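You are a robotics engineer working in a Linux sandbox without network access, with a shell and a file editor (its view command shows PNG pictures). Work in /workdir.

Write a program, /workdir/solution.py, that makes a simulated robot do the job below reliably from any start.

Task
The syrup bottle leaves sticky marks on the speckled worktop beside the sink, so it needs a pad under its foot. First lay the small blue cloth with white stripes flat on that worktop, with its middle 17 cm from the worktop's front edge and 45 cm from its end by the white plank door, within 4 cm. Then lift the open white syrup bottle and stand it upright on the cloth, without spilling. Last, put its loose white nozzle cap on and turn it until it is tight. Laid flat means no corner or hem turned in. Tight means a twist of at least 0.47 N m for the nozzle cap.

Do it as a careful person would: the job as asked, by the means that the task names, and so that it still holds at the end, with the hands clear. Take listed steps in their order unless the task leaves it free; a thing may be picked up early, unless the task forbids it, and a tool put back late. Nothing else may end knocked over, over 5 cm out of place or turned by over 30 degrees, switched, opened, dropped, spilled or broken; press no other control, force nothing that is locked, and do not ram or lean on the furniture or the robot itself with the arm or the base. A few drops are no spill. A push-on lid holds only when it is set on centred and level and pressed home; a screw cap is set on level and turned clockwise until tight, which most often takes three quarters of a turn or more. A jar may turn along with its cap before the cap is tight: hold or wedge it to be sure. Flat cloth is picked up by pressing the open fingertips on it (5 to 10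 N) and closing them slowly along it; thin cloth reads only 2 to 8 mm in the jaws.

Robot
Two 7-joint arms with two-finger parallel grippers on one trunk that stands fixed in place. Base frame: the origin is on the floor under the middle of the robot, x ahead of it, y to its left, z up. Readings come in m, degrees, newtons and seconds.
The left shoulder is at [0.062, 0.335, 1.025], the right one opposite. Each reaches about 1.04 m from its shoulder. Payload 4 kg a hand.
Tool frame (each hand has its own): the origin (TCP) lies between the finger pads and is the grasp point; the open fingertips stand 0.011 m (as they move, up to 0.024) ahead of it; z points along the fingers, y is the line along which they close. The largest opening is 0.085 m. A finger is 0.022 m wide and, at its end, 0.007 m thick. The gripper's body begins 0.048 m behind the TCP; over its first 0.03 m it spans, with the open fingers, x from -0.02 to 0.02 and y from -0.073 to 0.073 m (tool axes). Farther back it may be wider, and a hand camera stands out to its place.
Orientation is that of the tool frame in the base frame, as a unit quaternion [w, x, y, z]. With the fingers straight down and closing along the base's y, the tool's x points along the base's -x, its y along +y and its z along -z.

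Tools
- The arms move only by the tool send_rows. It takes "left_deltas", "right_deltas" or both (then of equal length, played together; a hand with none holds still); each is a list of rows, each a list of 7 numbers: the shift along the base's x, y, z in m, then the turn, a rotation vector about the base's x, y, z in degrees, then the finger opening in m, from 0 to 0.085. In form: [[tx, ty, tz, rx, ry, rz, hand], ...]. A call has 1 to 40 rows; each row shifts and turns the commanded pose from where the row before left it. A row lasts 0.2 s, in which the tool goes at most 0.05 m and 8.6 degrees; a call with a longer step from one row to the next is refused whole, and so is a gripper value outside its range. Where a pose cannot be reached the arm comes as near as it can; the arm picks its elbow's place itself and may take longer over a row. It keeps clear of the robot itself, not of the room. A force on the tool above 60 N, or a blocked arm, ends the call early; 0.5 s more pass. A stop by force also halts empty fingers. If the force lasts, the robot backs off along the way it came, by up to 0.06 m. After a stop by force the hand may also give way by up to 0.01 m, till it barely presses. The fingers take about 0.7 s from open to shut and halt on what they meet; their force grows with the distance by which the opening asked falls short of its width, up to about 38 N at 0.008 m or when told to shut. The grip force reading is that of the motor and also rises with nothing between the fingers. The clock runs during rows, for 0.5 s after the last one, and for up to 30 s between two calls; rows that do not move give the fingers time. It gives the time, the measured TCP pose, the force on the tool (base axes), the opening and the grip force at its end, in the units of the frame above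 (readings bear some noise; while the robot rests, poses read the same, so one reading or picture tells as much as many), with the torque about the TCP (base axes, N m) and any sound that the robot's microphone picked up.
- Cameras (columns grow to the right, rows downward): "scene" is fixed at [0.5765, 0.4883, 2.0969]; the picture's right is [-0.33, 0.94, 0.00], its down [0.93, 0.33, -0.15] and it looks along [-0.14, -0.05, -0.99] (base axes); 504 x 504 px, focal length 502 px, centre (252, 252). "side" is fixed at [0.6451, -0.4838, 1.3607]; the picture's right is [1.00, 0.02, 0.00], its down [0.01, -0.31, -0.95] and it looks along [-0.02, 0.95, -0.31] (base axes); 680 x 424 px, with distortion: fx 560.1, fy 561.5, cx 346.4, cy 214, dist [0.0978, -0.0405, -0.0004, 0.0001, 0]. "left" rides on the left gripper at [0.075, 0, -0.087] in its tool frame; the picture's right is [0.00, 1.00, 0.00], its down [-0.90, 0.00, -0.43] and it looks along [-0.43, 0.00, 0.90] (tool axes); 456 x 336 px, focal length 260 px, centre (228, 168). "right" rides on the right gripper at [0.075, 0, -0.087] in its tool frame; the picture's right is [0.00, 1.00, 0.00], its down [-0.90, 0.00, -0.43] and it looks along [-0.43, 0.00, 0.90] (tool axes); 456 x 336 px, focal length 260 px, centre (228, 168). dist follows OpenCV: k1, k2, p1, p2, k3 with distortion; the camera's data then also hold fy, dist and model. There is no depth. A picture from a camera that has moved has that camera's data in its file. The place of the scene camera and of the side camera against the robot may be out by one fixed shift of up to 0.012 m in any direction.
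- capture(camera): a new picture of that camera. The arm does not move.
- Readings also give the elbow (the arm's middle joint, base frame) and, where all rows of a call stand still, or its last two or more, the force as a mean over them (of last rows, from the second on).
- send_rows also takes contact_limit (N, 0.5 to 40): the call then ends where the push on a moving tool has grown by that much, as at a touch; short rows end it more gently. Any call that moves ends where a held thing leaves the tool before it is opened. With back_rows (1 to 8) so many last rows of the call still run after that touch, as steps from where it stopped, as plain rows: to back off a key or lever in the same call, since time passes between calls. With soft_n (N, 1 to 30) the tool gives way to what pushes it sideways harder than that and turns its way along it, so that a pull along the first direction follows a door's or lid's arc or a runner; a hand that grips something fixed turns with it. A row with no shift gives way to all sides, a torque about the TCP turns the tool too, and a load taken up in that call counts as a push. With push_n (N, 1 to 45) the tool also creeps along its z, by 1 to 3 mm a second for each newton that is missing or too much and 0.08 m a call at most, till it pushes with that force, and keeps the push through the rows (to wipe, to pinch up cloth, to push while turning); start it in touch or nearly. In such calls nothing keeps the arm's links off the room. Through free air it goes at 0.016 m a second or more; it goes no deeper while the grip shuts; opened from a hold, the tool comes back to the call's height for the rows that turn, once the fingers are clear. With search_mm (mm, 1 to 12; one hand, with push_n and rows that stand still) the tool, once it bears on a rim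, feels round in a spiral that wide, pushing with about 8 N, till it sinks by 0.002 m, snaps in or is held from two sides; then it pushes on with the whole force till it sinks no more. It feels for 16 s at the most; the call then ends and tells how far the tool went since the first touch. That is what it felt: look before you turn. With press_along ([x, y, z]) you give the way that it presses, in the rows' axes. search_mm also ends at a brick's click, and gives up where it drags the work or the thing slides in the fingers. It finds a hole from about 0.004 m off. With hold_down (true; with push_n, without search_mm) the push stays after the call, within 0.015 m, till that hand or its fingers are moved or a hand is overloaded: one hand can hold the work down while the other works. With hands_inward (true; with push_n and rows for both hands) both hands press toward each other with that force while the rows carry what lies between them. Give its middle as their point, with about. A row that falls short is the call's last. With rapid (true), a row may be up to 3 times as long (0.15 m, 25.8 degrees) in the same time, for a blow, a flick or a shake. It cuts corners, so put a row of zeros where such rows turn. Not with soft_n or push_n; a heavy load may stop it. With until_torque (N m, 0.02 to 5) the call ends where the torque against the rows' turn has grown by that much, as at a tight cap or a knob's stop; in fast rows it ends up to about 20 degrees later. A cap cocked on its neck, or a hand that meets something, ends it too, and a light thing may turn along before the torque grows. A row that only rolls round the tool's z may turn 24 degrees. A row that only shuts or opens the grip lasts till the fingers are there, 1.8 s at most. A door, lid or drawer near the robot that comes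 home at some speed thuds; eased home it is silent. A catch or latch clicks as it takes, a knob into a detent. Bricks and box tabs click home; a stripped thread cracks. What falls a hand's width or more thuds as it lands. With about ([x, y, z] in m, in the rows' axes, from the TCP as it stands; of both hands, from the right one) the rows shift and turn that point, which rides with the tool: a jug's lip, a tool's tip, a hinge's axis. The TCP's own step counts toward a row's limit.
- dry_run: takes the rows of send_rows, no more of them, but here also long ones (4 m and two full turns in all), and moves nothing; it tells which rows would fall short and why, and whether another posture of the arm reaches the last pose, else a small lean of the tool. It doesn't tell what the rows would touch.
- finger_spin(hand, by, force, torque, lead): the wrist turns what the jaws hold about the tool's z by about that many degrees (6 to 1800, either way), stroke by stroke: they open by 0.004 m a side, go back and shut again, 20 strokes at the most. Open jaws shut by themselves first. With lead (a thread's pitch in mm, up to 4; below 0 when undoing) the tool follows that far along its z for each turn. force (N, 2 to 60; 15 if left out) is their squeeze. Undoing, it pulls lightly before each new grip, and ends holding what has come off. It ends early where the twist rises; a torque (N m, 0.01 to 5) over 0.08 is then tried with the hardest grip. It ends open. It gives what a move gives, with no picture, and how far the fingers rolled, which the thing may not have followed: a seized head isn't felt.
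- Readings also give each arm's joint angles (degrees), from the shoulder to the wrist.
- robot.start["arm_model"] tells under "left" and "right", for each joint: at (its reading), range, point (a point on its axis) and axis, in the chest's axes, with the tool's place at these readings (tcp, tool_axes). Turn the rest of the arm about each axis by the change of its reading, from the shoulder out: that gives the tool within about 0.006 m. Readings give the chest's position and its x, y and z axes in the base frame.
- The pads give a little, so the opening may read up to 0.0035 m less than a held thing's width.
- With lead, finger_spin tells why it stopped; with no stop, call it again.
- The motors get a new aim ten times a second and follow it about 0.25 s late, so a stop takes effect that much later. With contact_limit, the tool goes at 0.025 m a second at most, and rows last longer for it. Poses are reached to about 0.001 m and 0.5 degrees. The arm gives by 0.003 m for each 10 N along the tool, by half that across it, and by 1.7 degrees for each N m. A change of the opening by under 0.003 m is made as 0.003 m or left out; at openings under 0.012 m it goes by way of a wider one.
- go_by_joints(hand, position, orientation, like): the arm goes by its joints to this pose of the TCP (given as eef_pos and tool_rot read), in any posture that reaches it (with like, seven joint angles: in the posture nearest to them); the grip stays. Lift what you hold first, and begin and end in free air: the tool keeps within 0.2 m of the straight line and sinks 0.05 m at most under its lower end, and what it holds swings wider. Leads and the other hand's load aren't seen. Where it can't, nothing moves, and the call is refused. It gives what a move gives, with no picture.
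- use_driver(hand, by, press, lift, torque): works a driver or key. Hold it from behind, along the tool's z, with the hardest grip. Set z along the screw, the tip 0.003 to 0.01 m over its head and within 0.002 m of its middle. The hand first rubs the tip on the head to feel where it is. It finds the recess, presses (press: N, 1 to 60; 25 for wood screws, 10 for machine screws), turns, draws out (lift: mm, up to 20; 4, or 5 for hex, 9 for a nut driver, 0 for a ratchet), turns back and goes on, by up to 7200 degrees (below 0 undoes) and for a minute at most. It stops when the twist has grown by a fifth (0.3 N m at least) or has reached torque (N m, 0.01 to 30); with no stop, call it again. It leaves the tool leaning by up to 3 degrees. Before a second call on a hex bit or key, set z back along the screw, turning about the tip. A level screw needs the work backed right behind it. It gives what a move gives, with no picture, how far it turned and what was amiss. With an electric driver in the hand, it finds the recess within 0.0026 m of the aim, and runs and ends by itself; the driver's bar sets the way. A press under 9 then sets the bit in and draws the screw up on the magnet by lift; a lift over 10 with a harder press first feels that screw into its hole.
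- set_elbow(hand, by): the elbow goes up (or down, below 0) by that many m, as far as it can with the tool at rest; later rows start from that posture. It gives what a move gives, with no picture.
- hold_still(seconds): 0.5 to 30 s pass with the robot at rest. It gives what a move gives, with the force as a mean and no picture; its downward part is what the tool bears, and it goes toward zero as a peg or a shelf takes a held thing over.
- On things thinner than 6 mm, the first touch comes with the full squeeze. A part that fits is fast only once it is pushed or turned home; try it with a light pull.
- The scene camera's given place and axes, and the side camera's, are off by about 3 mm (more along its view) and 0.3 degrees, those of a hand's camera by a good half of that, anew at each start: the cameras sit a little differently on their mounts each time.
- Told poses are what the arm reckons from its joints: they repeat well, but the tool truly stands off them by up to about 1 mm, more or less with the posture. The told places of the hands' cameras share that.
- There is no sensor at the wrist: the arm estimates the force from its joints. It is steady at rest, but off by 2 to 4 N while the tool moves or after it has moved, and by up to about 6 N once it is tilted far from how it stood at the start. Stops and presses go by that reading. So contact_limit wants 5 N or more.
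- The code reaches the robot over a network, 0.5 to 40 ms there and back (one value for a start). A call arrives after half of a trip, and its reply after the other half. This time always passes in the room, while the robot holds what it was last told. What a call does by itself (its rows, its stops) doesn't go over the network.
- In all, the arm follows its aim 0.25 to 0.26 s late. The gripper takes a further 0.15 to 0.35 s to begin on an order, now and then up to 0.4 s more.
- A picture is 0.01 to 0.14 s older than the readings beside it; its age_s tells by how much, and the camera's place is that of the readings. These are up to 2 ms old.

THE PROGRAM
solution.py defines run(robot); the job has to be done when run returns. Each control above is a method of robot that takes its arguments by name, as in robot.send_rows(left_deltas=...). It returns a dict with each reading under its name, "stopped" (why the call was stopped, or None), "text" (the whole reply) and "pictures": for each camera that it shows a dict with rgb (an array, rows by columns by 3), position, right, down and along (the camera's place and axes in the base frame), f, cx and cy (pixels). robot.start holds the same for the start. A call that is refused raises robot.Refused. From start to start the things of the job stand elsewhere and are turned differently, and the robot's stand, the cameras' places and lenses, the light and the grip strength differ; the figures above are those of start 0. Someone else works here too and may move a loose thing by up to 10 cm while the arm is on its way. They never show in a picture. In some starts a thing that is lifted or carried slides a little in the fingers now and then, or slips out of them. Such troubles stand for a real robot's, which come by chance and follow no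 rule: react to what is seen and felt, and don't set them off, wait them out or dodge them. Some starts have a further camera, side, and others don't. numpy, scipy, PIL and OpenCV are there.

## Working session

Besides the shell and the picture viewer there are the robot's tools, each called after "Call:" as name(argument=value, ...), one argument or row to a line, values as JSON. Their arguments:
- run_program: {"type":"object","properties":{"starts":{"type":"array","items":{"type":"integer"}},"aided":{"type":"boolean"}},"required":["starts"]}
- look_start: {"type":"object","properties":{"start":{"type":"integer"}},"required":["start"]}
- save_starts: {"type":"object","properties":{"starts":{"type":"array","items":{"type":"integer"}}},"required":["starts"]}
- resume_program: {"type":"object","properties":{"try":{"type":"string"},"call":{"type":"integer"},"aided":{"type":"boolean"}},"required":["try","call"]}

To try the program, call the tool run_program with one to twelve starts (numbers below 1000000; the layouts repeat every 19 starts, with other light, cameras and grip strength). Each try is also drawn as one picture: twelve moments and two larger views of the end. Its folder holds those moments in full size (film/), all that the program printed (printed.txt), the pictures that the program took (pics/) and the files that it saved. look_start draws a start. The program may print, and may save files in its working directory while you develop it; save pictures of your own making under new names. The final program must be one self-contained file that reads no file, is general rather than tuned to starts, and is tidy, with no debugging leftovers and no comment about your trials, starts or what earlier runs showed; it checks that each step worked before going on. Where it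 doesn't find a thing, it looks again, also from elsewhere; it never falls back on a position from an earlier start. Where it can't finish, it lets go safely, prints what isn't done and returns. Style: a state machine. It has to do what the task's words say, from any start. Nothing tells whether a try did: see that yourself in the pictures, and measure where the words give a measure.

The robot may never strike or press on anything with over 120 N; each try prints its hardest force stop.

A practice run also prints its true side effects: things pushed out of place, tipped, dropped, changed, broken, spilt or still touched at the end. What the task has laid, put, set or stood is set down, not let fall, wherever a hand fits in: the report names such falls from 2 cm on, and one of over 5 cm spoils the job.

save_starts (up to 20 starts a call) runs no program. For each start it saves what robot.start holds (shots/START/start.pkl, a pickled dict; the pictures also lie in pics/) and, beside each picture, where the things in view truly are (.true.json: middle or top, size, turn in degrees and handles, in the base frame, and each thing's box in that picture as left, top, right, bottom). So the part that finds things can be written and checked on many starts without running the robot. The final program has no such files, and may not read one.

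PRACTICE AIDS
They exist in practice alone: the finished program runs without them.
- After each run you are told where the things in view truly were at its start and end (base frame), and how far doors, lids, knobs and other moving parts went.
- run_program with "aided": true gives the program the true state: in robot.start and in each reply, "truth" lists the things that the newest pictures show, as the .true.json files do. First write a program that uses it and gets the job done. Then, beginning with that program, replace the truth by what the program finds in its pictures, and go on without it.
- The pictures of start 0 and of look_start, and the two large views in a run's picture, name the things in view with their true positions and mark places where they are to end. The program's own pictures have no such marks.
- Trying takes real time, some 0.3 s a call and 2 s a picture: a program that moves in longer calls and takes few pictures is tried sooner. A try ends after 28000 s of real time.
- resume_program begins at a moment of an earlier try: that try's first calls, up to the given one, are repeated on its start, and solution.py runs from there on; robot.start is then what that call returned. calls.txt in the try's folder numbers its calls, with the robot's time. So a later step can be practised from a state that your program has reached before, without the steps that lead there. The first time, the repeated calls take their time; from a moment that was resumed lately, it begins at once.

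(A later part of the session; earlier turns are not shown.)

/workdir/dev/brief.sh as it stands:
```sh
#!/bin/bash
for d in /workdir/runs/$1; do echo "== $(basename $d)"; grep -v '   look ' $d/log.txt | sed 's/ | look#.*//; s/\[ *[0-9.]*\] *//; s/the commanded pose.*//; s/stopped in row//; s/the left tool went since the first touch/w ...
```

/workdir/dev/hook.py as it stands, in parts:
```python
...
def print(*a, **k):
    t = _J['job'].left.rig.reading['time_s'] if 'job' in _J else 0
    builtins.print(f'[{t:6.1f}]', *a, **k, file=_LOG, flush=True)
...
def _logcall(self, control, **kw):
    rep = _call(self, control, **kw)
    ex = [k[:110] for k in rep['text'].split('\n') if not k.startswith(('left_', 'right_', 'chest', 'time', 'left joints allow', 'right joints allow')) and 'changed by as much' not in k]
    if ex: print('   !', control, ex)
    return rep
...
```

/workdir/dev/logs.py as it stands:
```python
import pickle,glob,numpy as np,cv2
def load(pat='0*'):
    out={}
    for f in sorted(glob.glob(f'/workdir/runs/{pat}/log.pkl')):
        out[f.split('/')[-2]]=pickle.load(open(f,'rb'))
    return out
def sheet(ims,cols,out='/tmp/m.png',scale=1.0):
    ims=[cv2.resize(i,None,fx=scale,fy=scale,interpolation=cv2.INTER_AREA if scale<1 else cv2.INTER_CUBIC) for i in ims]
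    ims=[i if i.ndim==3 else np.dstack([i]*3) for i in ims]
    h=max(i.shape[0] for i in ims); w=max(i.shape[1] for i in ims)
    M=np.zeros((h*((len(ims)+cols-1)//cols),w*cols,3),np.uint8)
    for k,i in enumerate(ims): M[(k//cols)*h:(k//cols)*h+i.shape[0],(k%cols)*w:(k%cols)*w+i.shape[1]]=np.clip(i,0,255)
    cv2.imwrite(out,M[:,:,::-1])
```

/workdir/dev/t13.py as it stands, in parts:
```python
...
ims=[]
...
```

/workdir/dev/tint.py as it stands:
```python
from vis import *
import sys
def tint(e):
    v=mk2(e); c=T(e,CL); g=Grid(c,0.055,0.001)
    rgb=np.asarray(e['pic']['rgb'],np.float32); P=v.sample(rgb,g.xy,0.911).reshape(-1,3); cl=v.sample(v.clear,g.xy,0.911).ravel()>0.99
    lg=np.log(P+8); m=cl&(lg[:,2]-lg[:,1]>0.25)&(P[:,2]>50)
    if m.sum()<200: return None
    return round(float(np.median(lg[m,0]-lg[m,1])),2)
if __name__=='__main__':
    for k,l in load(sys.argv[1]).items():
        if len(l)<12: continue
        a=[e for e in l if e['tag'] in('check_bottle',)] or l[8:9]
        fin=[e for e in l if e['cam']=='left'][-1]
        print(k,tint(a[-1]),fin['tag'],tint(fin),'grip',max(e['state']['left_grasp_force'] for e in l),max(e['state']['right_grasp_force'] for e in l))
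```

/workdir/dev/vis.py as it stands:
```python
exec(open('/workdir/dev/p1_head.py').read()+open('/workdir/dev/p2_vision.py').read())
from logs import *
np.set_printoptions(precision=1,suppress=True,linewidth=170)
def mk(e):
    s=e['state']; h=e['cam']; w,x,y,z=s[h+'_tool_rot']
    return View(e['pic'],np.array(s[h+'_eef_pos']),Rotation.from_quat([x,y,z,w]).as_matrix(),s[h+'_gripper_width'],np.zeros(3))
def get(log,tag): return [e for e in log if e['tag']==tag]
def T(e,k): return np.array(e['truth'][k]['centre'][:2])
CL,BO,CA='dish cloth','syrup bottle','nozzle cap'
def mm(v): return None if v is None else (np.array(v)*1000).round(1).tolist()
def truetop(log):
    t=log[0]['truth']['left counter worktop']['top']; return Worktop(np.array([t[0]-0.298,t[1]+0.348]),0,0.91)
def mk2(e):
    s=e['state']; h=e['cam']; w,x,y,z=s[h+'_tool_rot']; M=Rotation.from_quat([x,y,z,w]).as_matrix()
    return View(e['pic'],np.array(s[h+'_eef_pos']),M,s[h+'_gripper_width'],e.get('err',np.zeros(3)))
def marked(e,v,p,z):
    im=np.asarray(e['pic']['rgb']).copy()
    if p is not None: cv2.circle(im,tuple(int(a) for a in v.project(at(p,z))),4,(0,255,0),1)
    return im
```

```bash
cd /workdir/dev && ./brief.sh '029*' 110 | sed 's/MEAS;FIND;FEEL;//; s/LET_GO;FINAL_CHECK;//; s/5 (left hand): it sank and bears again, or is held from two sides; //g; s/goal \[.*//'; python3 tint.py '029*'
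```

```text
== 029_start0
t 19.2;SLIDE_CLOTH;t 0.6;PRELUDE DONE;MEAS;FIND;FEEL;t 19.5;CH;SLIDE_CLOTH;t -0.1;CH;GRIP_B;CARRY_B;t 0.2;CHECK_B;GRIP_CAP;HOLD_B;FEEL_RIM;t 13.3;SET_CAP_ON;t 0.2; [went: [0.0017, 0.0007, -0.0132],  ;TIGHTEN; [351.0, 5, rose];twist 0.66 in 3;The job is done.;
== 029_start10
t 21.4;CH;INJECT after choose_slide;SLIDE_CLOTH;SLIDE_CLOTH: the cloth is no longer where it was;RECOVER;FIND;CH;SLIDE_CLOTH;t 0.4;CH;GRIP_B;INJECT after locate_bottle;GRIP_B: the bottle is no longer where it was;RECOVER;FIND;CH;GRIP_B;CARRY_B;t 0.3;CHECK_B;GRIP_CAP;INJECT after look_down;GRIP_CAP: the cap is no longer where it was;RECOVER;FIND;CH;CHECK_B;GRIP_CAP;HOLD_B;FEEL_RIM;t 13.0;SET_CAP_ON;t -0.1; [went: [0.0004, 0.002, -0.0128],  ;TIGHTEN; [332.0, 4, rose];twist 0.94 in 2;The job is done.;
== 029_start11
t 20.8;CH;SLIDE_CLOTH;t 0.2;CH;GRIP_B;CARRY_B; [ 5 (left hand): the held thing left the tool; ;CARRY_B: the left hand did not get through:  5 (left hand): the held thing left the tool; ;RECOVER;FIND;CH;GRIP_B;CARRY_B; [ 5 (left hand): the held thing left the tool; ;CARRY_B: the left hand did not get through:  5 (left hand): the held thing left the tool; ;RECOVER;FIND;CH;GRIP_B;CARRY_B;t 0.3;CHECK_B;GRIP_CAP;HOLD_B;INJECT after locate_bottle;HOLD_B: the bottle is no longer where it was;RECOVER;t -1.2;FIND;CH;CHECK_B;GRIP_CAP;HOLD_B;FEEL_RIM;t 7.5;SET_CAP_ON;t -0.3; [went: [0.0039, -0.001, -0.0129],  ;TIGHTEN; [328.0, 4, rose];twist 0.69 in 7;The job is done.;
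== 029_start12
t 21.9;t 0.2;PRELUDE DONE;MEAS;FIND;FEEL;t 18.1;CH;CLEAR_CAP;t 0.2;FIND;CH;SLIDE_CLOTH;t 0.3;CH;GRIP_B;CARRY_B;t 0.8;CHECK_B;GRIP_CAP;HOLD_B;FEEL_RIM;t 12.6;SET_CAP_ON;t -13.0;TIGHTEN; [322.0, 4, rose];twist 0.73 in 2;The job is done.;
== 029_start13
t 16.2;GRIP_B;CARRY_B;t -0.5;PRELUDE DONE;MEAS;FIND;FEEL;t 15.5;CH;CLEAR_B;GRIP_B;CARRY_B;t -1.1;FIND;CH;SLIDE_CLOTH;t -0.0;CH;GRIP_B;CARRY_B;t -0.1;CHECK_B;GRIP_CAP;HOLD_B;FEEL_RIM;t 12.4;SET_CAP_ON;t 0.1; [went: [-0.0068, 0.0012, 0.0001]];TIGHTEN; [332.0, 4, rose];twist 0.64 in 5;The job is done.;
== 029_start14
t 18.8;CH;SLIDE_CLOTH;t 0.4;CH;GRIP_B;CARRY_B;t 0.3;CHECK_B;GRIP_CAP;HOLD_B;FEEL_RIM;t 7.4;SET_CAP_ON;t -0.3; [went: [0.0004, 0.0005, -0.0128],  ;INJECT after set_cap_on;SET_CAP_ON: injected;RECOVER;FIND;HOLD_B;TIGHTEN; [332.0, 4, rose];twist 0.76 in 2;The job is done.;
== 029_start15
t 19.7;CH;SLIDE_CLOTH;t 0.1;CH;GRIP_B;CARRY_B;t -0.5;CHECK_B;GRIP_CAP;HOLD_B;FEEL_RIM;t 13.9;SET_CAP_ON;t -13.1;TIGHTEN; [362.0, 5, rose];twist 0.65 in 2;INJECT after tighten;UNDO_CAP; [-401.0, 4, stopped: it has come off its thread and is still held];RECOVER; [left hand out of reach, approached as far as the arm can: row 4 (row 4: joint 6, 7 at its end (1 is at the s;RECOVER: the left hand did not get through: out of reach;RECOVER; [left hand out of reach, approached as far as the arm can: row 1 (row 1: joint 6, 7 at its end (1 is at the s;RECOVER: the left hand did not get through: out of reach;RECOVER; [left hand out of reach, approached as far as the arm can: row 1 (row 1: joint 6, 7 at its end (1 is at the s;RECOVER: the left hand did not get through: out of reach;RECOVER; [left hand out of reach, approached as far as the arm can: row 1 (row 1: joint 6, 7 at its end (1 is at the s;RECOVER: the left hand did not get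 through: out of reach;RECOVER; [left hand out of reach, approached as far as the arm can: row 1 (row 1: joint 6, 7 at its end (1 is at the s;RECOVER: the left hand did not get through: out of reach;RECOVER; [left hand out of reach, approached as far as the arm can: row 1 (row 1: joint 6, 7 at its end (1 is at the s;RECOVER: the left hand did not get through: out of reach;RECOVER; [left hand out of reach, approached as far as the arm can: row 1 (row 1: joint 6, 7 at its end (1 is at the s;RECOVER: the left hand did not get through: out of reach;RECOVER; [left hand out of reach, approached as far as the arm can: row 1 (row 1: joint 6, 7 at its end (1 is at the s;RECOVER: the left hand did not get through: out of reach;RECOVER; [left hand out of reach, approached as far as the arm can: row 1 (row 1: joint 6, 7 at its end (1 is at the s;RECOVER: the left hand did not get through: out of reach;RECOVER; [left hand out of reach, approached as far as the arm can: row 1 (row 1: joint 6, 7 at its end (1 is at the s;RECOVER: the left hand did not get through: out of reach;RECOVER; [left hand out of reach, approached as far as the arm can: row 1 (row 1: joint 6, 7 at its end (1 is at the s;RECOVER: the left hand did not get through: out of reach;RECOVER; [left hand out of reach, approached as far as the arm can: row 1 (row 1: joint 6, 7 at its end (1 is at the s;RECOVER: the left hand did not get through: out of reach;RECOVER; [left hand out of reach, approached as far as the arm can: row 1 (row 1: joint 6, 7 at its end (1 is at the s;RECOVER: the left hand did not get through: out of reach;RECOVER; [left hand out of reach, approached as far as the arm can: row 1 (row 1: joint 6, 7 at its end (1 is at the s;RECOVER: the left hand did not get through: out of reach;RECOVER; [left hand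 out of reach, approached as far as the arm can: row 1 (row 1: joint 6, 7 at its end (1 is at the s;RECOVER: the left hand did not get through: out of reach;RECOVER; [left hand out of reach, approached as far as the arm can: row 1 (row 1: joint 6, 7 at its end (1 is at the s;RECOVER: the left hand did not get through: out of reach;Giving up: RECOVER keeps coming round; [left hand out of reach, approached as far as the arm can: row 1 (row 1: joint 6, 7 at its end (1 is at the s;While letting go: the left hand did not get through: out of reach;The job is done.;
== 029_start16
t 19.7;CH;SLIDE_CLOTH;t 0.7;CH;GRIP_B;CARRY_B;t -0.3;CHECK_B;GRIP_CAP;HOLD_B;FEEL_RIM;t 13.1;INJECT after feel_rim;FEEL_RIM: injected slip;RECOVER;FIND;CH;STAND_CAP_UP;TURN_TOPPLED_CAP;t 0.0;FIND;CH;STAND_CAP_UP;t -1.9;FIND; [the left forearm leant on something, up to 63 N, hardest press of base, trunk or arm so far: 62 N, stops so ;FIND: the left hand did not get through:  3 (left hand): the arm was blocked (forearm on something outside); ;RECOVER; [the left forearm leant on something, up to 13 N, hardest press of base, trunk or arm so far: 62 N, stops so ;FIND; [the left forearm leant on something, up to 42 N, hardest press of base, trunk or arm so far: 62 N, stops so ; [the left forearm leant on something, up to 63 N, hardest press of base, trunk or arm so far: 62 N, stops so ;FIND: the left hand did not get through:  2 (left hand): the arm was blocked (forearm on something outside); ;RECOVER; [hardest press of base, trunk or arm so far: 62 N, stops so far: 2];FIND; [hardest press of base, trunk or arm so far: 62 N, stops so far: 2]; [the left forearm leant on something, up to 22 N, hardest press of base, trunk or arm so far: 62 N, stops so ;FIND: the left hand did not get through:  4 (left hand):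 the arm was blocked; ;RECOVER; [hardest press of base, trunk or arm so far: 62 N, stops so far: 3];FIND; [the left forearm leant on something, up to 32 N, hardest press of base, trunk or arm so far: 62 N, stops so ;FIND: the left hand did not get through:  3 (left hand): the arm was blocked; ;RECOVER; [the left forearm leant on something, up to 6 N, hardest press of base, trunk or arm so far: 62 N, stops so f;FIND; [the left forearm leant on something, up to 14 N, hardest press of base, trunk or arm so far: 62 N, stops so ; [hardest press of base, trunk or arm so far: 62 N, stops so far: 4]; [hardest press of base, trunk or arm so far: 62 N, stops so far: 4];CH; [hardest press of base, trunk or arm so far: 62 N, stops so far: 4]; [hardest press of base, trunk or arm so far: 62 N, stops so far: 4];CHECK_B; [hardest press of base, trunk or arm so far: 62 N, stops so far: 4]; [hardest press of base, trunk or arm so far: 62 N, stops so far: 4];GRIP_CAP; [hardest press of base, trunk or arm so far: 62 N, stops so far: 4]; [hardest press of base, trunk or arm so far: 62 N, stops so far: 4]; [hardest press of base, trunk or arm so far: 62 N, stops so far: 4]; [hardest press of base, trunk or arm so far: 62 N, stops so far: 4]; [hardest press of base, trunk or arm so far: 62 N, stops so far: 4]; [hardest press of base, trunk or arm so far: 62 N, stops so far: 4]; [hardest press of base, trunk or arm so far: 62 N, stops so far: 4]; [hardest press of base, trunk or arm so far: 62 N, stops so far: 4]; [hardest press of base, trunk or arm so far: 62 N, stops so far: 4]; [hardest press of base, trunk or arm so far: 62 N, stops so far: 4];HOLD_B; [hardest press of base, trunk or arm so far: 62 N, stops so far: 4]; [hardest press of base, trunk or arm so far: 62 N, stops so far: 4]; [hardest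 press of base, trunk or arm so far: 62 N, stops so far: 4];! go_by_joints [hardest press of base, trunk or arm so far: 62 N, stops so far: 4]; [hardest press of base, trunk or arm so far: 62 N, stops so far: 4]; [hardest press of base, trunk or arm so far: 62 N, stops so far: 4]; [hardest press of base, trunk or arm so far: 62 N, stops so far: 4]; [hardest press of base, trunk or arm so far: 62 N, stops so far: 4];FEEL_RIM; [hardest press of base, trunk or arm so far: 62 N, stops so far: 4]; [hardest press of base, trunk or arm so far: 62 N, stops so far: 4]; [hardest press of base, trunk or arm so far: 62 N, stops so far: 4]; [hardest press of base, trunk or arm so far: 62 N, stops so far: 4]; [hardest press of base, trunk or arm so far: 62 N, stops so far: 4]; [hardest press of base, trunk or arm so far: 62 N, stops so far: 4];t 9.2;SET_CAP_ON; [hardest press of base, trunk or arm so far: 62 N, stops so far: 4]; [hardest press of base, trunk or arm so far: 62 N, stops so far: 4]; [hardest press of base, trunk or arm so far: 62 N, stops so far: 4]; [hardest press of base, trunk or arm so far: 62 N, stops so far: 4];t -12.7;TIGHTEN; [hardest press of base, trunk or arm so far: 62 N, stops so far: 4]; [hardest press of base, trunk or arm so far: 62 N, stops so far: 4]; [hardest press of base, trunk or arm so far: 62 N, stops so far: 4]; [hardest press of base, trunk or arm so far: 62 N, stops so far: 4]; [hardest press of base, trunk or arm so far: 62 N, stops so far: 4]; [hardest press of base, trunk or arm so far: 62 N, stops so far: 4, 332.0, 4, rose]; [hardest press of base, trunk or arm so far: 62 N, stops so far: 4]; [hardest press of base, trunk or arm so far: 62 N, stops so far: 4]; [hardest press of base, trunk or arm so far: 62 N, stops so far: 4]; [hardest press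 of base, trunk or arm so far: 62 N, stops so far: 4]; [hardest press of base, trunk or arm so far: 62 N, stops so far: 4]; [hardest press of base, trunk or arm so far: 62 N, stops so far: 4]; [hardest press of base, trunk or arm so far: 62 N, stops so far: 4]; [hardest press of base, trunk or arm so far: 62 N, stops so far: 4]; [hardest press of base, trunk or arm so far: 62 N, stops so far: 4]; [hardest press of base, trunk or arm so far: 62 N, stops so far: 4];twist 0.69 in 7;LET_GO; [hardest press of base, trunk or arm so far: 62 N, stops so far: 4]; [hardest press of base, trunk or arm so far: 62 N, stops so far: 4]; [hardest press of base, trunk or arm so far: 62 N, stops so far: 4]; [hardest press of base, trunk or arm so far: 62 N, stops so far: 4]; [hardest press of base, trunk or arm so far: 62 N, stops so far: 4]; [hardest press of base, trunk or arm so far: 62 N, stops so far: 4];! go_by_joints [hardest press of base, trunk or arm so far: 62 N, stops so far: 4];FINAL_CHECK; [hardest press of base, trunk or arm so far: 62 N, stops so far: 4]; [hardest press of base, trunk or arm so far: 62 N, stops so far: 4];The job is done.;
== 029_start17
t 18.9;CH;SLIDE_CLOTH;t 0.1;CH;GRIP_B;CARRY_B;t -0.0;CHECK_B;GRIP_CAP;HOLD_B;INJECT after hold_bottle; [heard: thud];HOLD_B: injected slip;RECOVER;FIND;CH;STAND_CAP_UP;TURN_TOPPLED_CAP;t 0.6;FIND;CH;STAND_CAP_UP;TURN_TOPPLED_CAP;TURN_TOPPLED_CAP: the cap is no longer where it was;RECOVER;FIND;CH;STAND_CAP_UP; [left hand out of reach, approached as far as the arm can: row 13 (row 13: joint 6 at its end (1 is at the sh;STAND_CAP_UP: the left hand did not get through: out of reach;RECOVER;t -1.0;FIND;CH;CHECK_B;GRIP_CAP;HOLD_B;FEEL_RIM;t 12.9;SET_CAP_ON;t 0.1; [went: [0.0011, 0.0008, -0.0128],  ;TIGHTEN; [332.0, 4, rose];twist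 0.65 in 2;The job is done.;
029_start0 -0.45 final_check -0.45 grip 34.8 31.2
029_start10 -0.41 final_check -0.41 grip 41.1 35.9
029_start11 -0.47 final_check -0.48 grip 38.1 31.1
029_start12 -0.44 final_check -0.44 grip 41.1 36.7
029_start13 -0.45 final_check -0.45 grip 32.3 25.9
029_start14 -0.49 final_check -0.5 grip 38.7 42.1
029_start15 -0.45 feel_rim -0.46 grip 33.9 27.1
029_start16 -0.5 final_check -0.5 grip 38.3 31.1
029_start17 -0.47 final_check -0.47 grip 37.2 29.8
```

```bash
cd /workdir/dev && sed -i "s/'right joints allow'))/'right joints allow', 'hardest press'))/" hook.py && grep -v '   look \|\[.hardest press' ../runs/029_start16/log.txt | cut -c1-330 | sed -n 17,36p; grep -v '   look ' ../runs/029_start17/log.txt | cut -c1-330 | sed -n 14,34p; grep -v '   look ' ../runs/029_start15/log.txt | cut -c1-400 | sed -n 22,28p; head -3 ../runs/029_start16/calls.txt | cut -c1-200
```

```text
[ 133.4] INJECT after feel_rim
[ 136.1] FEEL_RIM: injected slip
[ 136.1] RECOVER | look# 24 cloth [[0.4989, 0.3713], 88, True, True] bottle [[0.4978, 0.3727], 55, False] cap [[0.4802, 0.2102], None] floor 0.9097 w 0.0
[ 153.6] FIND_THINGS | look# 24 cloth [[0.4989, 0.3713], 88, True, True] bottle [[0.4978, 0.3727], 55, False] cap [[0.4802, 0.2102], None] floor 0.9097 w 0.0852
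[ 172.1] CHOOSE_STEP | look# 30 cloth [[0.4989, 0.3713], 88, True, True] bottle [[0.4988, 0.3727], 54, False] cap [[0.605, 0.25], 63] floor 0.9097 w 0.0852
[ 174.8] STAND_CAP_UP | look# 31 cloth [[0.4988, 0.3702], 90, True, True] bottle [[0.4988, 0.3727], 54, False] cap [[0.605, 0.25], 63] floor 0.9097 w 0.0852
[ 174.8] TURN_TOPPLED_CAP | look# 31 cloth [[0.4988, 0.3702], 90, True, True] bottle [[0.4988, 0.3727], 54, False] cap [[0.605, 0.25], 63] floor 0.9097 w 0.0852
[ 190.0]    touch True 0.0
[ 195.2] FIND_THINGS | look# 33 cloth [[0.4988, 0.3702], 90, True, True] bottle [[0.4988, 0.3727], 54, False] cap [[0.6026, 0.254], None] floor 0.9097 w 0.0852
[ 200.6] CHOOSE_STEP | look# 35 cloth [[0.4988, 0.3702], 90, True, True] bottle [[0.4988, 0.3729], 54, False] cap [[0.6006, 0.254], 23] floor 0.9097 w 0.0852
[ 203.5] STAND_CAP_UP | look# 36 cloth [[0.4987, 0.3702], 90, True, True] bottle [[0.4988, 0.3729], 54, False] cap [[0.6006, 0.254], 23] floor 0.9097 w 0.0852
[ 229.9]    touch True -1.9
[ 234.9] FIND_THINGS | look# 38 cloth [[0.4987, 0.3702], 90, True, True] bottle [[0.4988, 0.3729], 54, False] cap [[0.6018, 0.2485], None] floor 0.9097 w 0.0852
[ 235.8]    ! send_rows ['the left forearm leant on something, up to 63 N', 'hardest press of base, trunk or arm so far: 62 N', 'stops so far: 1', 'stopped in row 3 (left hand): the arm was blocked (forearm on something outside); the commanded pose is now th']
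[ 235.8] FIND_THINGS: the left hand did not get through: stopped in row 3 (left hand): the arm was blocked (forearm on something outside); the commanded pose is now the measured one
[ 235.8] RECOVER | look# 38 cloth [[0.4987, 0.3702], 90, True, True] bottle [[0.4988, 0.3729], 54, False] cap [[0.6018, 0.2485], None] floor 0.9097 w 0.0852
[ 236.6]    ! send_rows ['the left forearm leant on something, up to 13 N', 'hardest press of base, trunk or arm so far: 62 N', 'stops so far: 1']
[ 236.6] FIND_THINGS | look# 38 cloth [[0.4987, 0.3702], 90, True, True] bottle [[0.4988, 0.3729], 54, False] cap [[0.6018, 0.2485], None] floor 0.9097 w 0.0852
[ 237.3]    ! send_rows ['the left forearm leant on something, up to 42 N', 'hardest press of base, trunk or arm so far: 62 N', 'stops so far: 1']
[ 238.9]    ! send_rows ['the left forearm leant on something, up to 63 N', 'hardest press of base, trunk or arm so far: 62 N', 'stops so far: 2', 'stopped in row 2 (left hand): the arm was blocked (forearm on something outside); the commanded pose is now th']
[ 107.5] HOLD_BOTTLE | look# 20 cloth [[0.4915, 0.369], 0, True, True] bottle [[0.494, 0.3671], 63, False] cap [[0.4802, 0.209], None] floor 0.9099 w 0.034
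[ 125.8] INJECT after hold_bottle
[ 126.9]    ! send_rows ['heard: thud']
[ 128.6] HOLD_BOTTLE: injected slip
[ 128.6] RECOVER | look# 23 cloth [[0.4915, 0.369], 0, True, True] bottle [[0.4938, 0.3673], 62, False] cap [[0.4802, 0.209], None] floor 0.9099 w 0.0
[ 144.5] FIND_THINGS | look# 23 cloth [[0.4915, 0.369], 0, True, True] bottle [[0.4938, 0.3673], 62, False] cap [[0.4802, 0.209], None] floor 0.9099 w 0.0853
[ 161.3] CHOOSE_STEP | look# 29 cloth [[0.4915, 0.369], 0, True, True] bottle [[0.4932, 0.3661], 62, False] cap [[0.36, 0.621], 226] floor 0.9099 w 0.0853
[ 165.1] STAND_CAP_UP | look# 30 cloth [[0.493, 0.3675], 90, True, True] bottle [[0.4932, 0.3661], 62, False] cap [[0.36, 0.621], 226] floor 0.9099 w 0.0853
[ 165.1] TURN_TOPPLED_CAP | look# 30 cloth [[0.493, 0.3675], 90, True, True] bottle [[0.4932, 0.3661], 62, False] cap [[0.36, 0.621], 226] floor 0.9099 w 0.0853
[ 190.3]    touch True 0.6
[ 195.4] FIND_THINGS | look# 32 cloth [[0.493, 0.3675], 90, True, True] bottle [[0.4932, 0.3661], 62, False] cap [[0.415, 0.6671], None] floor 0.9099 w 0.0853
[ 207.0] CHOOSE_STEP | look# 35 cloth [[0.493, 0.3675], 90, True, True] bottle [[0.4936, 0.3669], 62, False] cap [[0.412, 0.6451], -6] floor 0.9099 w 0.0853
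[ 210.1] STAND_CAP_UP | look# 36 cloth [[0.4945, 0.369], 90, True, True] bottle [[0.4936, 0.3669], 62, False] cap [[0.412, 0.6451], -6] floor 0.9099 w 0.0853
[ 210.1] TURN_TOPPLED_CAP | look# 36 cloth [[0.4945, 0.369], 90, True, True] bottle [[0.4936, 0.3669], 62, False] cap [[0.412, 0.6451], -6] floor 0.9099 w 0.0853
[ 217.2] TURN_TOPPLED_CAP: the cap is no longer where it was
[ 217.2] RECOVER | look# 38 cloth [[0.4945, 0.369], 90, True, True] bottle [[0.4936, 0.3669], 62, False] cap [[0.412, 0.6451], -6] floor 0.9099 w 0.0605
[ 222.2] FIND_THINGS | look# 38 cloth [[0.4945, 0.369], 90, True, True] bottle [[0.4936, 0.3669], 62, False] cap [[0.412, 0.6451], -6] floor 0.9099 w 0.0853
[ 228.6] CHOOSE_STEP | look# 40 cloth [[0.4945, 0.369], 90, True, True] bottle [[0.4932, 0.3673], 62, False] cap [[0.412, 0.6461], -3] floor 0.9099 w 0.0853
[ 231.7] STAND_CAP_UP | look# 41 cloth [[0.4926, 0.3678], 87, True, True] bottle [[0.4932, 0.3673], 62, False] cap [[0.412, 0.6461], -3] floor 0.9099 w 0.0853
[ 251.8]    ! send_rows ['left hand out of reach, approached as far as the arm can: row 13 (row 13: joint 6 at its end (1 is at the shou']
[ 251.8] STAND_CAP_UP: the left hand did not get through: out of reach
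[ 187.9] INJECT after tighten
[ 187.9] UNDO_CAP | look# 24 cloth [[0.548, 0.469], 90, True, True] bottle [[0.5471, 0.4699], 61, True] cap [[0.5297, 0.3096], None] floor 0.9097 w 0.034
[ 223.5]    ! finger_spin ['fingers rolled: -401.0', 'strokes: 4', 'stopped: it has come off its thread and is still held']
[ 225.4] RECOVER | look# 24 cloth [[0.548, 0.469], 90, True, True] bottle [[0.5471, 0.4699], 61, False] cap [[0.5297, 0.3096], None] floor 0.9097 w 0.034
[ 241.8]    ! send_rows ['left hand out of reach, approached as far as the arm can: row 4 (row 4: joint 6, 7 at its end (1 is at the sho']
[ 241.8] RECOVER: the left hand did not get through: out of reach
[ 241.8] RECOVER | look# 24 cloth [[0.548, 0.469], 90, True, True] bottle [[0.5471, 0.4699], 61, False] cap [[0.5297, 0.3096], None] floor 0.9097 w 0.034
1 2.0 s go_by_joints
2 7.0 s go_by_joints
3 7.8 s send_rows
```

```bash
cd /workdir/dev && python3 - <<'EOF'
from vis import *
for k in ('029_start16','029_start17'):
    l=load(k)[k]
    print(k)
    for i,e in enumerate(l):
        s=e['state']
        if i>=20 and i<48: print(i,e['tag'][:12],np.round(s['left_eef_pos'],2).tolist(),np.round(s['left_joint angles']).astype(int).tolist(),np.round(s['left_elbow'],2).tolist())
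import pickle
s=pickle.load(open('/workdir/shots/0/start.pkl','rb')); print(s['arm_model']['left']['range'], s['arm_model']['right']['range'])
EOF
```

```text
029_start16
20 hold_bottle [0.45, 0.39, 1.12] [-20, 3, -8, 90, -5, 76, 28] [0.08, 0.34, 1.44]
21 hold_bottle [0.45, 0.39, 1.12] [-20, 3, -8, 90, -5, 76, 28] [0.08, 0.34, 1.44]
22 hold_bottle [0.45, 0.39, 1.12] [-20, 3, -8, 90, -5, 76, 28] [0.08, 0.34, 1.44]
23 feel_rim [0.45, 0.39, 1.12] [-20, 3, -8, 91, -5, 76, 28] [0.08, 0.34, 1.44]
24 find_things [0.44, 0.37, 1.15] [-15, 1, -10, 87, 0, 80, 0] [0.07, 0.34, 1.44]
25 find_things [0.43, 0.23, 1.12] [-4, 1, -20, 94, 0, 73, 0] [0.06, 0.34, 1.45]
26 find_things [0.42, 0.6, 1.26] [-20, 11, -1, 61, 26, 97, -65] [0.14, 0.36, 1.44]
27 find_things [0.45, 0.42, 1.26] [-15, -11, 6, 86, -11, 71, 22] [-0.02, 0.32, 1.44]
28 find_things [0.36, 0.3, 1.26] [-14, -25, -10, 95, -7, 75, 3] [-0.11, 0.29, 1.41]
29 find_things [0.55, 0.25, 1.12] [-6, 17, -22, 76, 8, 76, -6] [0.18, 0.35, 1.43]
30 choose_step [0.44, 0.37, 1.15] [-19, 1, -14, 88, 0, 78, 0] [0.06, 0.34, 1.45]
31 turn_toppled [0.61, 0.25, 1.0] [0, 36, -16, 66, 9, 79, -78] [0.31, 0.33, 1.36]
32 turn_toppled [0.6, 0.25, 0.96] [0, 38, -15, 70, 10, 73, -78] [0.32, 0.34, 1.36]
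33 find_things [0.44, 0.37, 1.16] [-32, 2, -26, 86, 1, 80, 0] [0.06, 0.34, 1.45]
34 find_things [0.55, 0.26, 1.12] [-14, 19, -32, 75, 12, 77, -9] [0.18, 0.37, 1.42]
35 choose_step [0.44, 0.37, 1.15] [-30, 2, -25, 87, 1, 79, 0] [0.07, 0.34, 1.44]
36 stand_cap_up [0.59, 0.25, 1.0] [9, 27, -31, 122, 102, 61, -138] [0.25, 0.31, 1.4]
37 stand_cap_up [0.59, 0.25, 0.95] [10, 33, -30, 124, 108, 63, -146] [0.28, 0.3, 1.38]
38 find_things [0.44, 0.37, 1.15] [-10, 1, -4, 87, 0, 80, 1] [0.07, 0.34, 1.44]
39 find_things [0.55, 0.26, 1.12] [0, 16, -11, 76, 4, 76, -3] [0.17, 0.33, 1.43]
40 choose_step [0.44, 0.37, 1.15] [-10, 1, -4, 87, 0, 80, 1] [0.07, 0.34, 1.45]
41 check_bottle [0.44, 0.37, 1.15] [-10, 1, -4, 87, 0, 80, 0] [0.06, 0.34, 1.45]
42 check_bottle [0.44, 0.37, 1.15] [-10, 1, -4, 88, 0, 79, 0] [0.07, 0.34, 1.45]
43 grip_cap [0.55, 0.26, 1.12] [1, 16, -11, 75, 4, 77, -3] [0.18, 0.33, 1.43]
44 grip_cap [0.55, 0.26, 1.0] [1, 20, -10, 93, 5, 55, -4] [0.2, 0.33, 1.42]
45 grip_cap [0.6, 0.25, 1.0] [3, 36, -10, 66, 6, 79, -4] [0.3, 0.32, 1.37]
46 grip_cap [0.6, 0.25, 0.96] [3, 37, -10, 71, 6, 72, -5] [0.31, 0.32, 1.36]
47 hold_bottle [0.45, 0.39, 1.12] [-19, 3, -6, 90, -5, 76, 28] [0.08, 0.34, 1.44]
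029_start17
20 hold_bottle [0.44, 0.38, 1.12] [-23, 2, -11, 91, -5, 76, 29] [0.07, 0.34, 1.44]
21 hold_bottle [0.44, 0.38, 1.12] [-23, 2, -11, 91, -5, 76, 29] [0.07, 0.34, 1.44]
22 hold_bottle [0.44, 0.38, 1.12] [-23, 2, -11, 91, -5, 76, 29] [0.07, 0.34, 1.44]
23 find_things [0.44, 0.36, 1.12] [-19, 1, -13, 93, 0, 74, 1] [0.06, 0.34, 1.45]
24 find_things [0.43, 0.22, 1.12] [-7, 2, -23, 93, 1, 74, 0] [0.07, 0.34, 1.45]
25 find_things [0.42, 0.6, 1.26] [-27, 12, -10, 61, 29, 98, -66] [0.13, 0.37, 1.44]
26 find_things [0.45, 0.42, 1.26] [-20, -10, 2, 87, -13, 71, 24] [-0.01, 0.31, 1.44]
27 find_things [0.36, 0.3, 1.26] [-21, -25, -13, 94, -10, 76, 6] [-0.11, 0.27, 1.41]
28 find_things [0.32, 0.58, 1.12] [-37, -2, 7, 96, 0, 73, 1] [0.05, 0.33, 1.44]
29 choose_step [0.44, 0.36, 1.15] [-17, 0, -12, 88, 0, 79, 1] [0.06, 0.34, 1.45]
30 turn_toppled [0.36, 0.62, 1.0] [-41, 17, 5, 95, -2, 68, -1] [0.15, 0.42, 1.43]
31 turn_toppled [0.36, 0.62, 0.96] [-41, 20, 5, 99, -2, 61, 0] [0.16, 0.43, 1.42]
32 find_things [0.44, 0.36, 1.13] [-63, 3, -60, 92, 3, 75, -1] [0.06, 0.35, 1.44]
33 find_things [0.37, 0.63, 1.12] [-79, 11, -44, 85, 10, 75, -8] [0.07, 0.41, 1.44]
34 find_things [0.37, 0.61, 1.12] [-80, 9, -44, 87, 8, 75, -6] [0.06, 0.39, 1.44]
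35 choose_step [0.44, 0.36, 1.15] [-67, 3, -65, 88, 4, 79, -2] [0.06, 0.35, 1.44]
36 turn_toppled [0.41, 0.65, 1.0] [-72, 33, -52, 83, 26, 76, 25] [0.12, 0.55, 1.38]
37 turn_toppled [0.41, 0.65, 0.96] [-72, 35, -50, 87, 28, 71, 24] [0.13, 0.56, 1.37]
38 find_things [0.44, 0.36, 1.12] [-63, 4, -61, 92, 4, 75, -2] [0.06, 0.35, 1.45]
39 find_things [0.37, 0.61, 1.12] [-81, 9, -45, 87, 8, 75, -6] [0.06, 0.39, 1.44]
40 choose_step [0.44, 0.36, 1.15] [-67, 4, -65, 87, 4, 79, -2] [0.06, 0.35, 1.45]
41 stand_cap_up [0.4, 0.65, 1.0] [-86, 24, -11, 122, -77, 56, 140] [0.07, 0.5, 1.41]
42 stand_cap_up [0.4, 0.65, 0.96] [-86, 30, -11, 125, -83, 54, 149] [0.07, 0.54, 1.39]
43 find_things [0.44, 0.36, 1.13] [-20, 1, -15, 93, 0, 75, 1] [0.06, 0.34, 1.45]
44 find_things [0.37, 0.61, 1.12] [-38, 5, 5, 89, -1, 74, 2] [0.09, 0.36, 1.44]
45 find_things [0.38, 0.62, 1.12] [-38, 8, 6, 86, -1, 74, 1] [0.1, 0.37, 1.44]
46 choose_step [0.44, 0.36, 1.15] [-17, 0, -12, 88, 0, 79, 2] [0.06, 0.34, 1.45]
47 check_bottle [0.44, 0.36, 1.13] [-17, 0, -12, 93, 0, 75, 1] [0.06, 0.34, 1.45]
[[-175.0, 175.0], [-126.0, 126.0], [-175.0, 175.0], [2.0, 145.0], [-175.0, 175.0], [-117.0, 117.0], [-175.0, 175.0]] [[-175.0, 175.0], [-126.0, 126.0], [-175.0, 175.0], [2.0, 145.0], [-175.0, 175.0], [-117.0, 117.0], [-175.0, 175.0]]
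```

```bash
cd /workdir/dev && python3 - <<'EOF'
from logs import *
import glob
a=cv2.imread('/workdir/shots/0/pics/000_side.png')[:,:,::-1]
fs=sorted(glob.glob('/workdir/runs/029_start16/film/*'))
print(fs)
b=[cv2.imread(f)[:,:,::-1] for f in fs if 'png' in f or 'jpg' in f]
sheet([a]+b[7:8],2)
EOF
grep -n "23[0-9]\.[0-9] s" ../runs/029_start16/calls.txt
```

```text
['/workdir/runs/029_start16/film/00_0s.png', '/workdir/runs/029_start16/film/01_20s.png', '/workdir/runs/029_start16/film/02_40s.png', '/workdir/runs/029_start16/film/03_60s.png', '/workdir/runs/029_start16/film/04_84s.png', '/workdir/runs/029_start16/film/05_103s.png', '/workdir/runs/029_start16/film/06_135s.png', '/workdir/runs/029_start16/film/07_163s.png', '/workdir/runs/029_start16/film/08_206s.png', '/workdir/runs/029_start16/film/09_242s.png', '/workdir/runs/029_start16/film/10_302s.png', '/workdir/runs/029_start16/film/11_383s.png']
153:153 231.0 s send_rows
154:154 233.7 s send_rows
155:155 234.9 s send_rows
156:156 235.8 s send_rows
157:157 236.6 s send_rows
158:158 237.3 s send_rows
159:159 238.9 s send_rows
160:160 239.7 s send_rows
```

View /tmp/m.png

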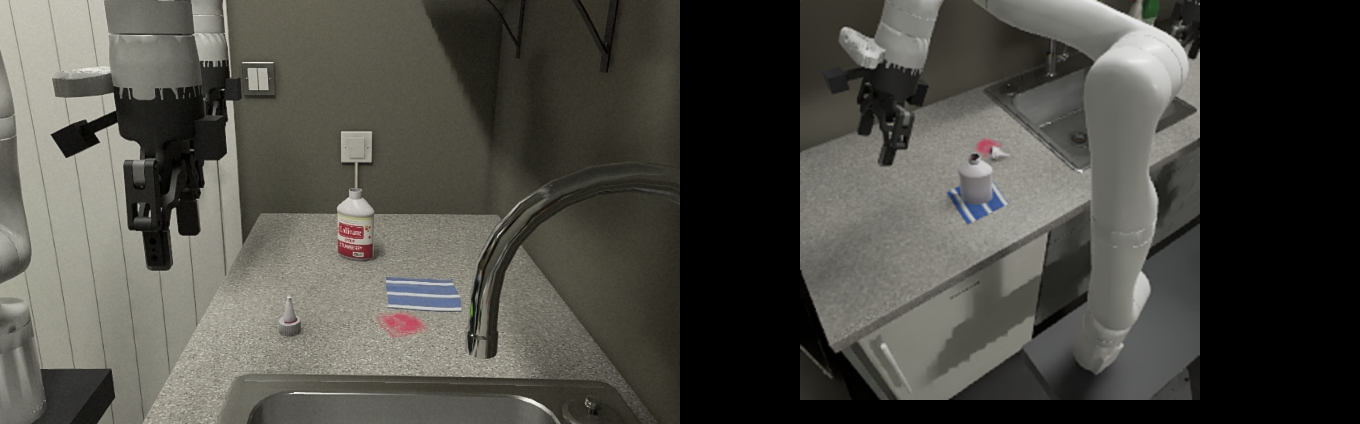

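```bash
cd /workdir/dev && cat > t20.py <<'EOF'
from vis import *
import json
rays=[]; ims=[]
for n in range(19):
    s=pickle.load(open(f'/workdir/shots/{n}/start.pkl','rb')); p=s['pictures']['scene']
    tr=json.load(open(f'/workdir/shots/{n}/pics/000_scene.true.json')); tr=tr if isinstance(tr,list) else tr['things']
    top=[x for x in tr if x['name']=='left counter worktop']
    print(n,np.round(p['position'],2).tolist(),top and top[0]['top'],'side' in s['pictures'] and np.round(s['pictures']['side']['position'],2).tolist())
    ims.append(np.asarray(p['rgb']))
sheet(ims[:12],4,scale=0.62)
EOF
python3 t20.py
```

```text
0 [0.58, 0.49, 2.1] [0.688, 0.568, 0.91] [0.65, -0.48, 1.36]
1 [-0.17, 0.78, 1.66] [0.588, 0.518, 0.91] [0.5, 0.44, 2.08]
2 [-0.15, 0.82, 1.65] [0.638, 0.568, 0.91] [-0.86, 0.52, 2.05]
3 [-0.34, 0.76, 1.97] [0.688, 0.568, 0.91] [0.58, 0.7, 2.08]
4 [-0.06, 0.86, 1.69] [0.638, 0.518, 0.91] [-0.76, 0.68, 2.14]
5 [0.54, 0.54, 2.05] [0.688, 0.468, 0.91] [0.58, -0.51, 1.38]
6 [-0.1, 0.84, 1.71] [0.588, 0.518, 0.91] [0.32, 0.18, 2.0]
7 [0.55, -0.38, 1.62] [0.688, 0.518, 0.91] [-0.18, 0.53, 1.62]
8 [0.48, 0.43, 2.06] [0.638, 0.518, 0.91] [-0.29, 0.64, 1.38]
9 [-0.13, 0.79, 1.58] [0.688, 0.518, 0.91] [0.62, 0.68, 2.06]
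10 [0.49, -0.45, 2.06] [0.638, 0.468, 0.91] [0.58, 0.58, 2.05]
11 [-0.36, 0.82, 1.83] [0.688, 0.468, 0.91] [0.59, 0.48, 2.06]
12 [-0.03, 0.85, 1.72] [0.638, 0.518, 0.91] [0.56, 0.56, 2.08]
13 [0.57, 0.56, 2.07] [0.638, 0.518, 0.91] [0.57, -0.46, 1.38]
14 [-0.1, 0.77, 1.64] [0.638, 0.468, 0.91] [0.56, 0.5, 2.05]
15 [-0.13, 0.67, 1.67] [0.688, 0.568, 0.91] [-0.73, 0.82, 2.1]
16 [-0.1, 0.72, 1.67] [0.638, 0.468, 0.91] [0.48, 0.74, 2.0]
17 [-0.02, 0.59, 1.82] [0.638, 0.468, 0.91] [0.42, 0.11, 2.01]
18 [-0.18, 0.64, 1.63] [0.688, 0.568, 0.91] [-0.81, 0.78, 2.02]
```

View /tmp/m.png

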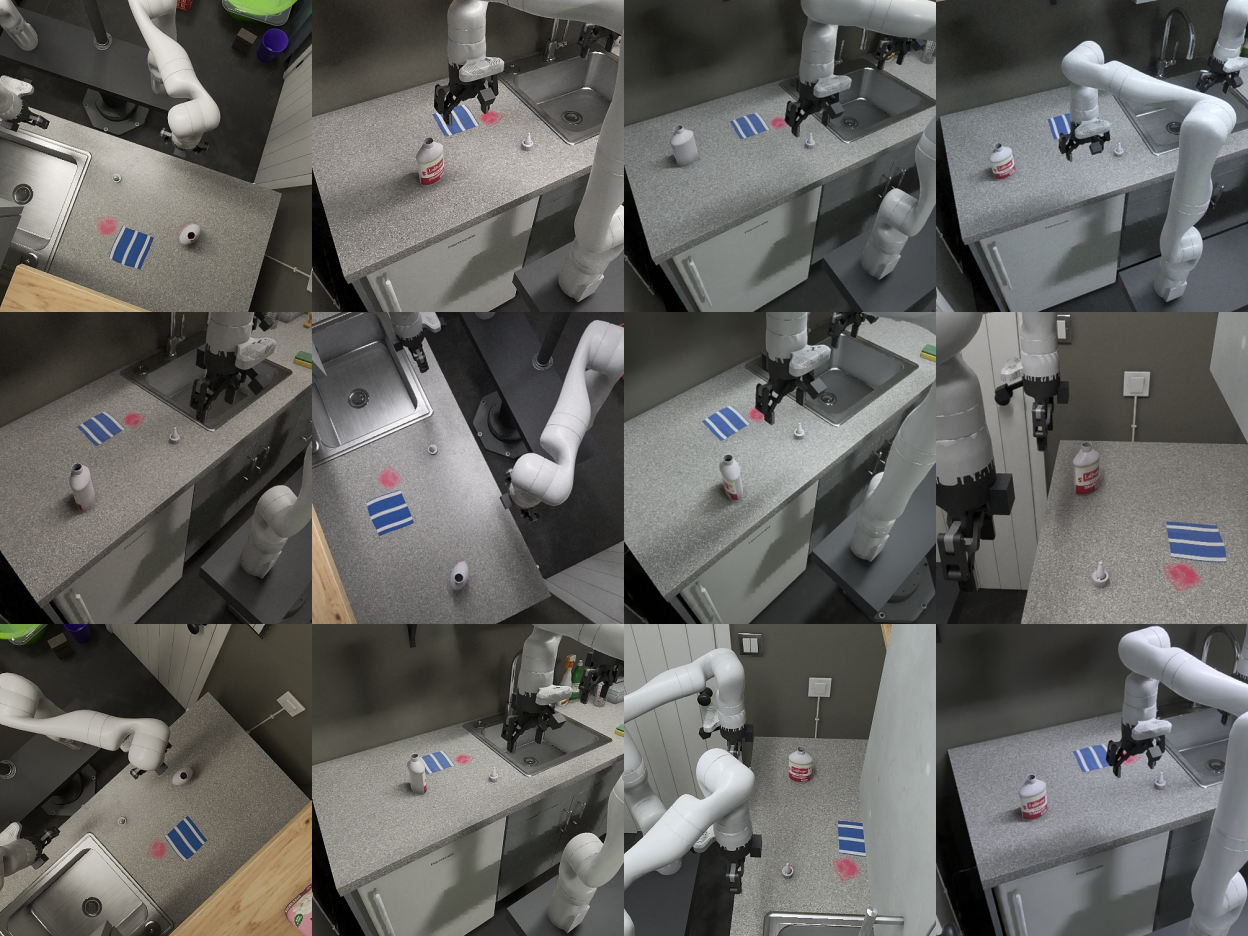

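```bash
cd /workdir/dev && python3 - <<'EOF'
from vis import *
ims=[]
for n,c in ((2,'side'),(18,'side'),(7,'scene'),(0,'scene'),(17,'side'),(6,'side')):
    s=pickle.load(open(f'/workdir/shots/{n}/start.pkl','rb')); p=s['pictures'][c]; ims.append(np.asarray(p['rgb'])); print(n,c,ims[-1].shape)
sheet(ims,2,scale=0.85)
EOF
```

```text
2 side (424, 680, 3)
18 side (424, 680, 3)
7 scene (504, 504, 3)
0 scene (504, 504, 3)
17 side (424, 680, 3)
6 side (424, 680, 3)
```

View /tmp/m.png

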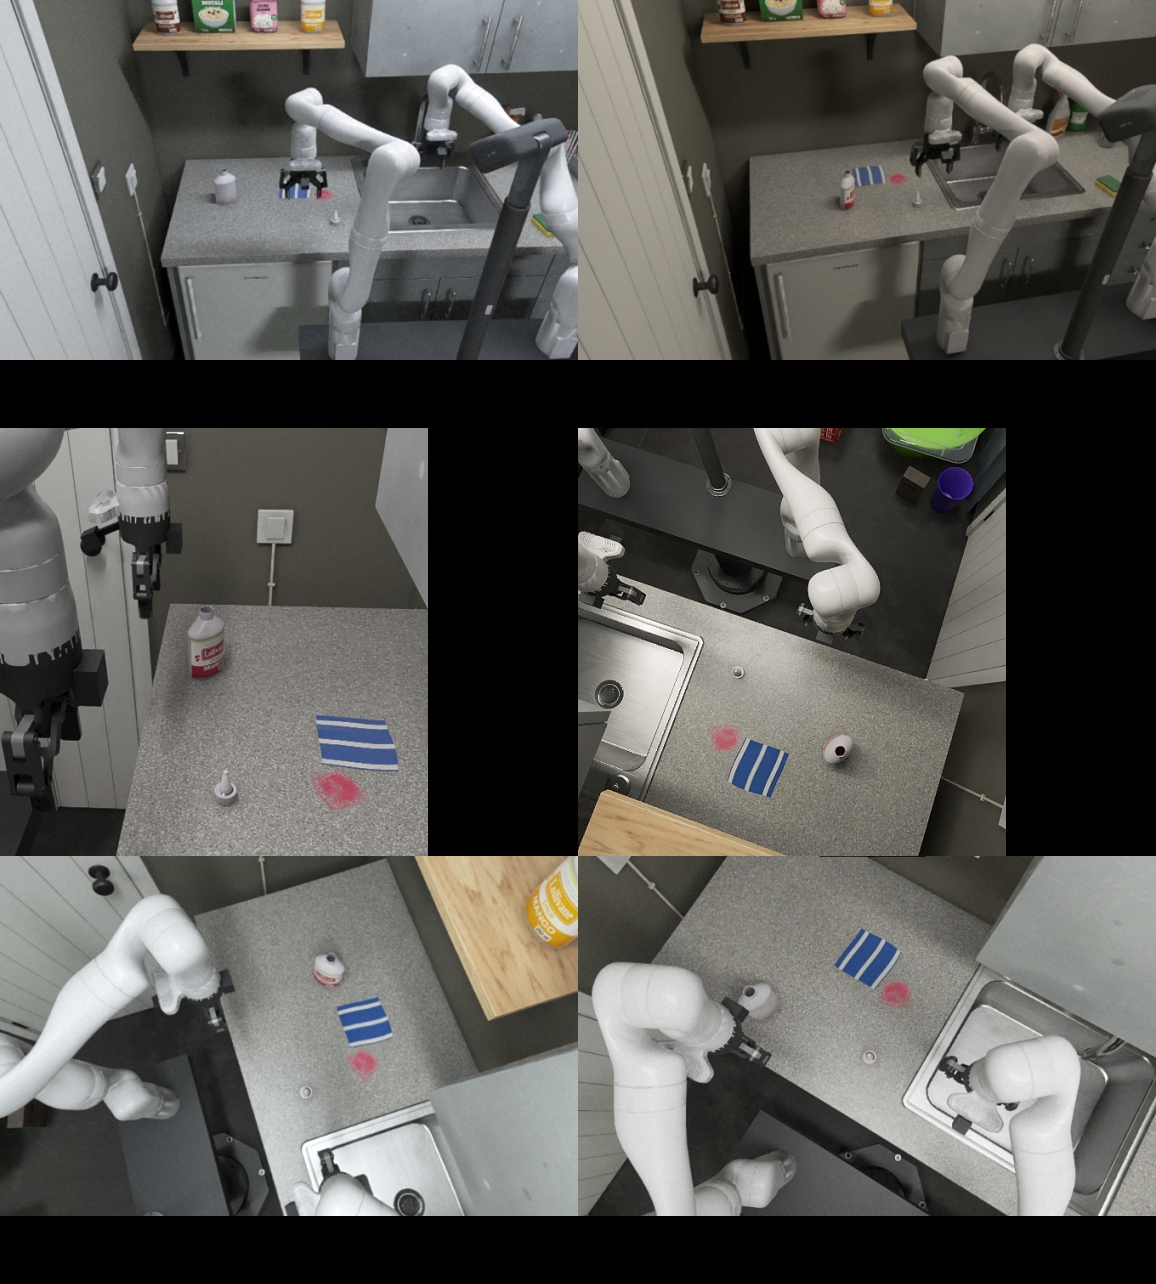

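```bash
cd /workdir/dev && python3 - <<'EOF'
from vis import *
np.set_printoptions(precision=3)
TOP={2:(.638,.568),18:(.688,.568),7:(.688,.518),0:(.688,.568),17:(.638,.468),6:(.588,.518)}
def ray(n,c,u,v):
    p=pickle.load(open(f'/workdir/shots/{n}/start.pkl','rb'))['pictures'][c]
    K=np.array([[p['f'],0,p['cx']],[0,p.get('fy',p['f']),p['cy']],[0,0,1]])
    x,y=cv2.undistortPoints(np.array([[[u,v]]],float),K,np.array(p.get('dist',[0]*5),float))[0,0]
    d=x*np.array(p['right'])+y*np.array(p['down'])+np.array(p['along']); o=np.array(p['position'])-[TOP[n][0]-0.31,TOP[n][1]+0.353,0.91]
    return o,d/np.linalg.norm(d)
def tri(obs):
    R=[ray(*o) for o in obs]; A=sum(np.eye(3)-np.outer(d,d) for o,d in R); b=sum((np.eye(3)-np.outer(d,d))@o for o,d in R); P=np.linalg.solve(A,b)
    return P,[round(float(np.linalg.norm(np.cross(P-o,d))),3) for o,d in R]
print('shelf',tri([(2,'side',405,45),(0,'scene',29,428),(17,'side',578,188)]))
print('cupboard',tri([(2,'side',431,89),(18,'side',426,65),(7,'scene',442,93),(17,'side',506,278),(6,'side',467,113)]))
s=pickle.load(open('/workdir/shots/0/start.pkl','rb')); m=s['arm_model']['left']; print(np.round(m['point'],3).tolist(), m['tcp'], m['at'])
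EOF
```

```text
shelf (array([ 0.383, -0.641,  0.599]), [0.006, 0.01, 0.011])
cupboard (array([ 0.298, -0.707,  0.511]), [0.004, 0.008, 0.003, 0.011, 0.008])
[[0.06, 0.33, -0.128], [0.062, 0.335, 0.0], [0.092, 0.333, 0.208], [0.123, 0.319, 0.416], [0.294, 0.437, 0.44], [0.378, 0.5, 0.452], [0.379, 0.499, 0.285]] [0.3789, 0.4995, 0.1427] [17.0, 8.01, 54.52, 78.52, -6.6, 96.68, -143.55]
```

```bash
cd /workdir/runs && grep -h 'look twists' 029_start10/log.txt 029_start11/log.txt 028_start20[2-5]/log.txt 028_start21*/log.txt | cut -c11-220; grep -l crack */log.txt
```

```text
  look twists [(-0.07, -0.37), (0.32, -1.01), (0.69, -1.5)] grip 36.8 34.4
  look twists [(-0.06, 0.33), (0.28, 0.2), (0.62, -0.09), (0.65, -0.12), (0.66, -0.11), (0.62, -0.03), (0.67, -0.13), (0.79, -0.2)] grip 37.8 36.2
  look twists [(0.08, 0.09), (0.4, -0.4), (0.66, -0.59), (0.49, -0.58), (0.45, -0.5), (0.22, -0.39), (0.55, -0.43), (0.89, -0.53)] grip 40.6 37.1
  look twists [(-0.1, 0.14), (0.43, -0.29), (0.52, -0.57)] grip 34.5 33.1
  look twists [(-0.07, -0.02), (0.3, -0.4), (0.34, -0.54), (0.55, -0.75)] grip 37.3 38.9
  look twists [(-0.07, 0.02), (0.44, -0.4), (0.79, -0.69)] grip 38.1 40.3
  look twists [(0.07, -0.56), (0.65, -0.86), (0.97, -1.16)] grip 28.8 29.6
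  look twists [(0.17, 0.4), (0.38, 0.34), (0.75, -0.11), (0.81, -0.07), (0.71, -0.02), (0.66, 0.05), (0.84, -0.03), (1.02, -0.21)] grip 29.4 27.0
```

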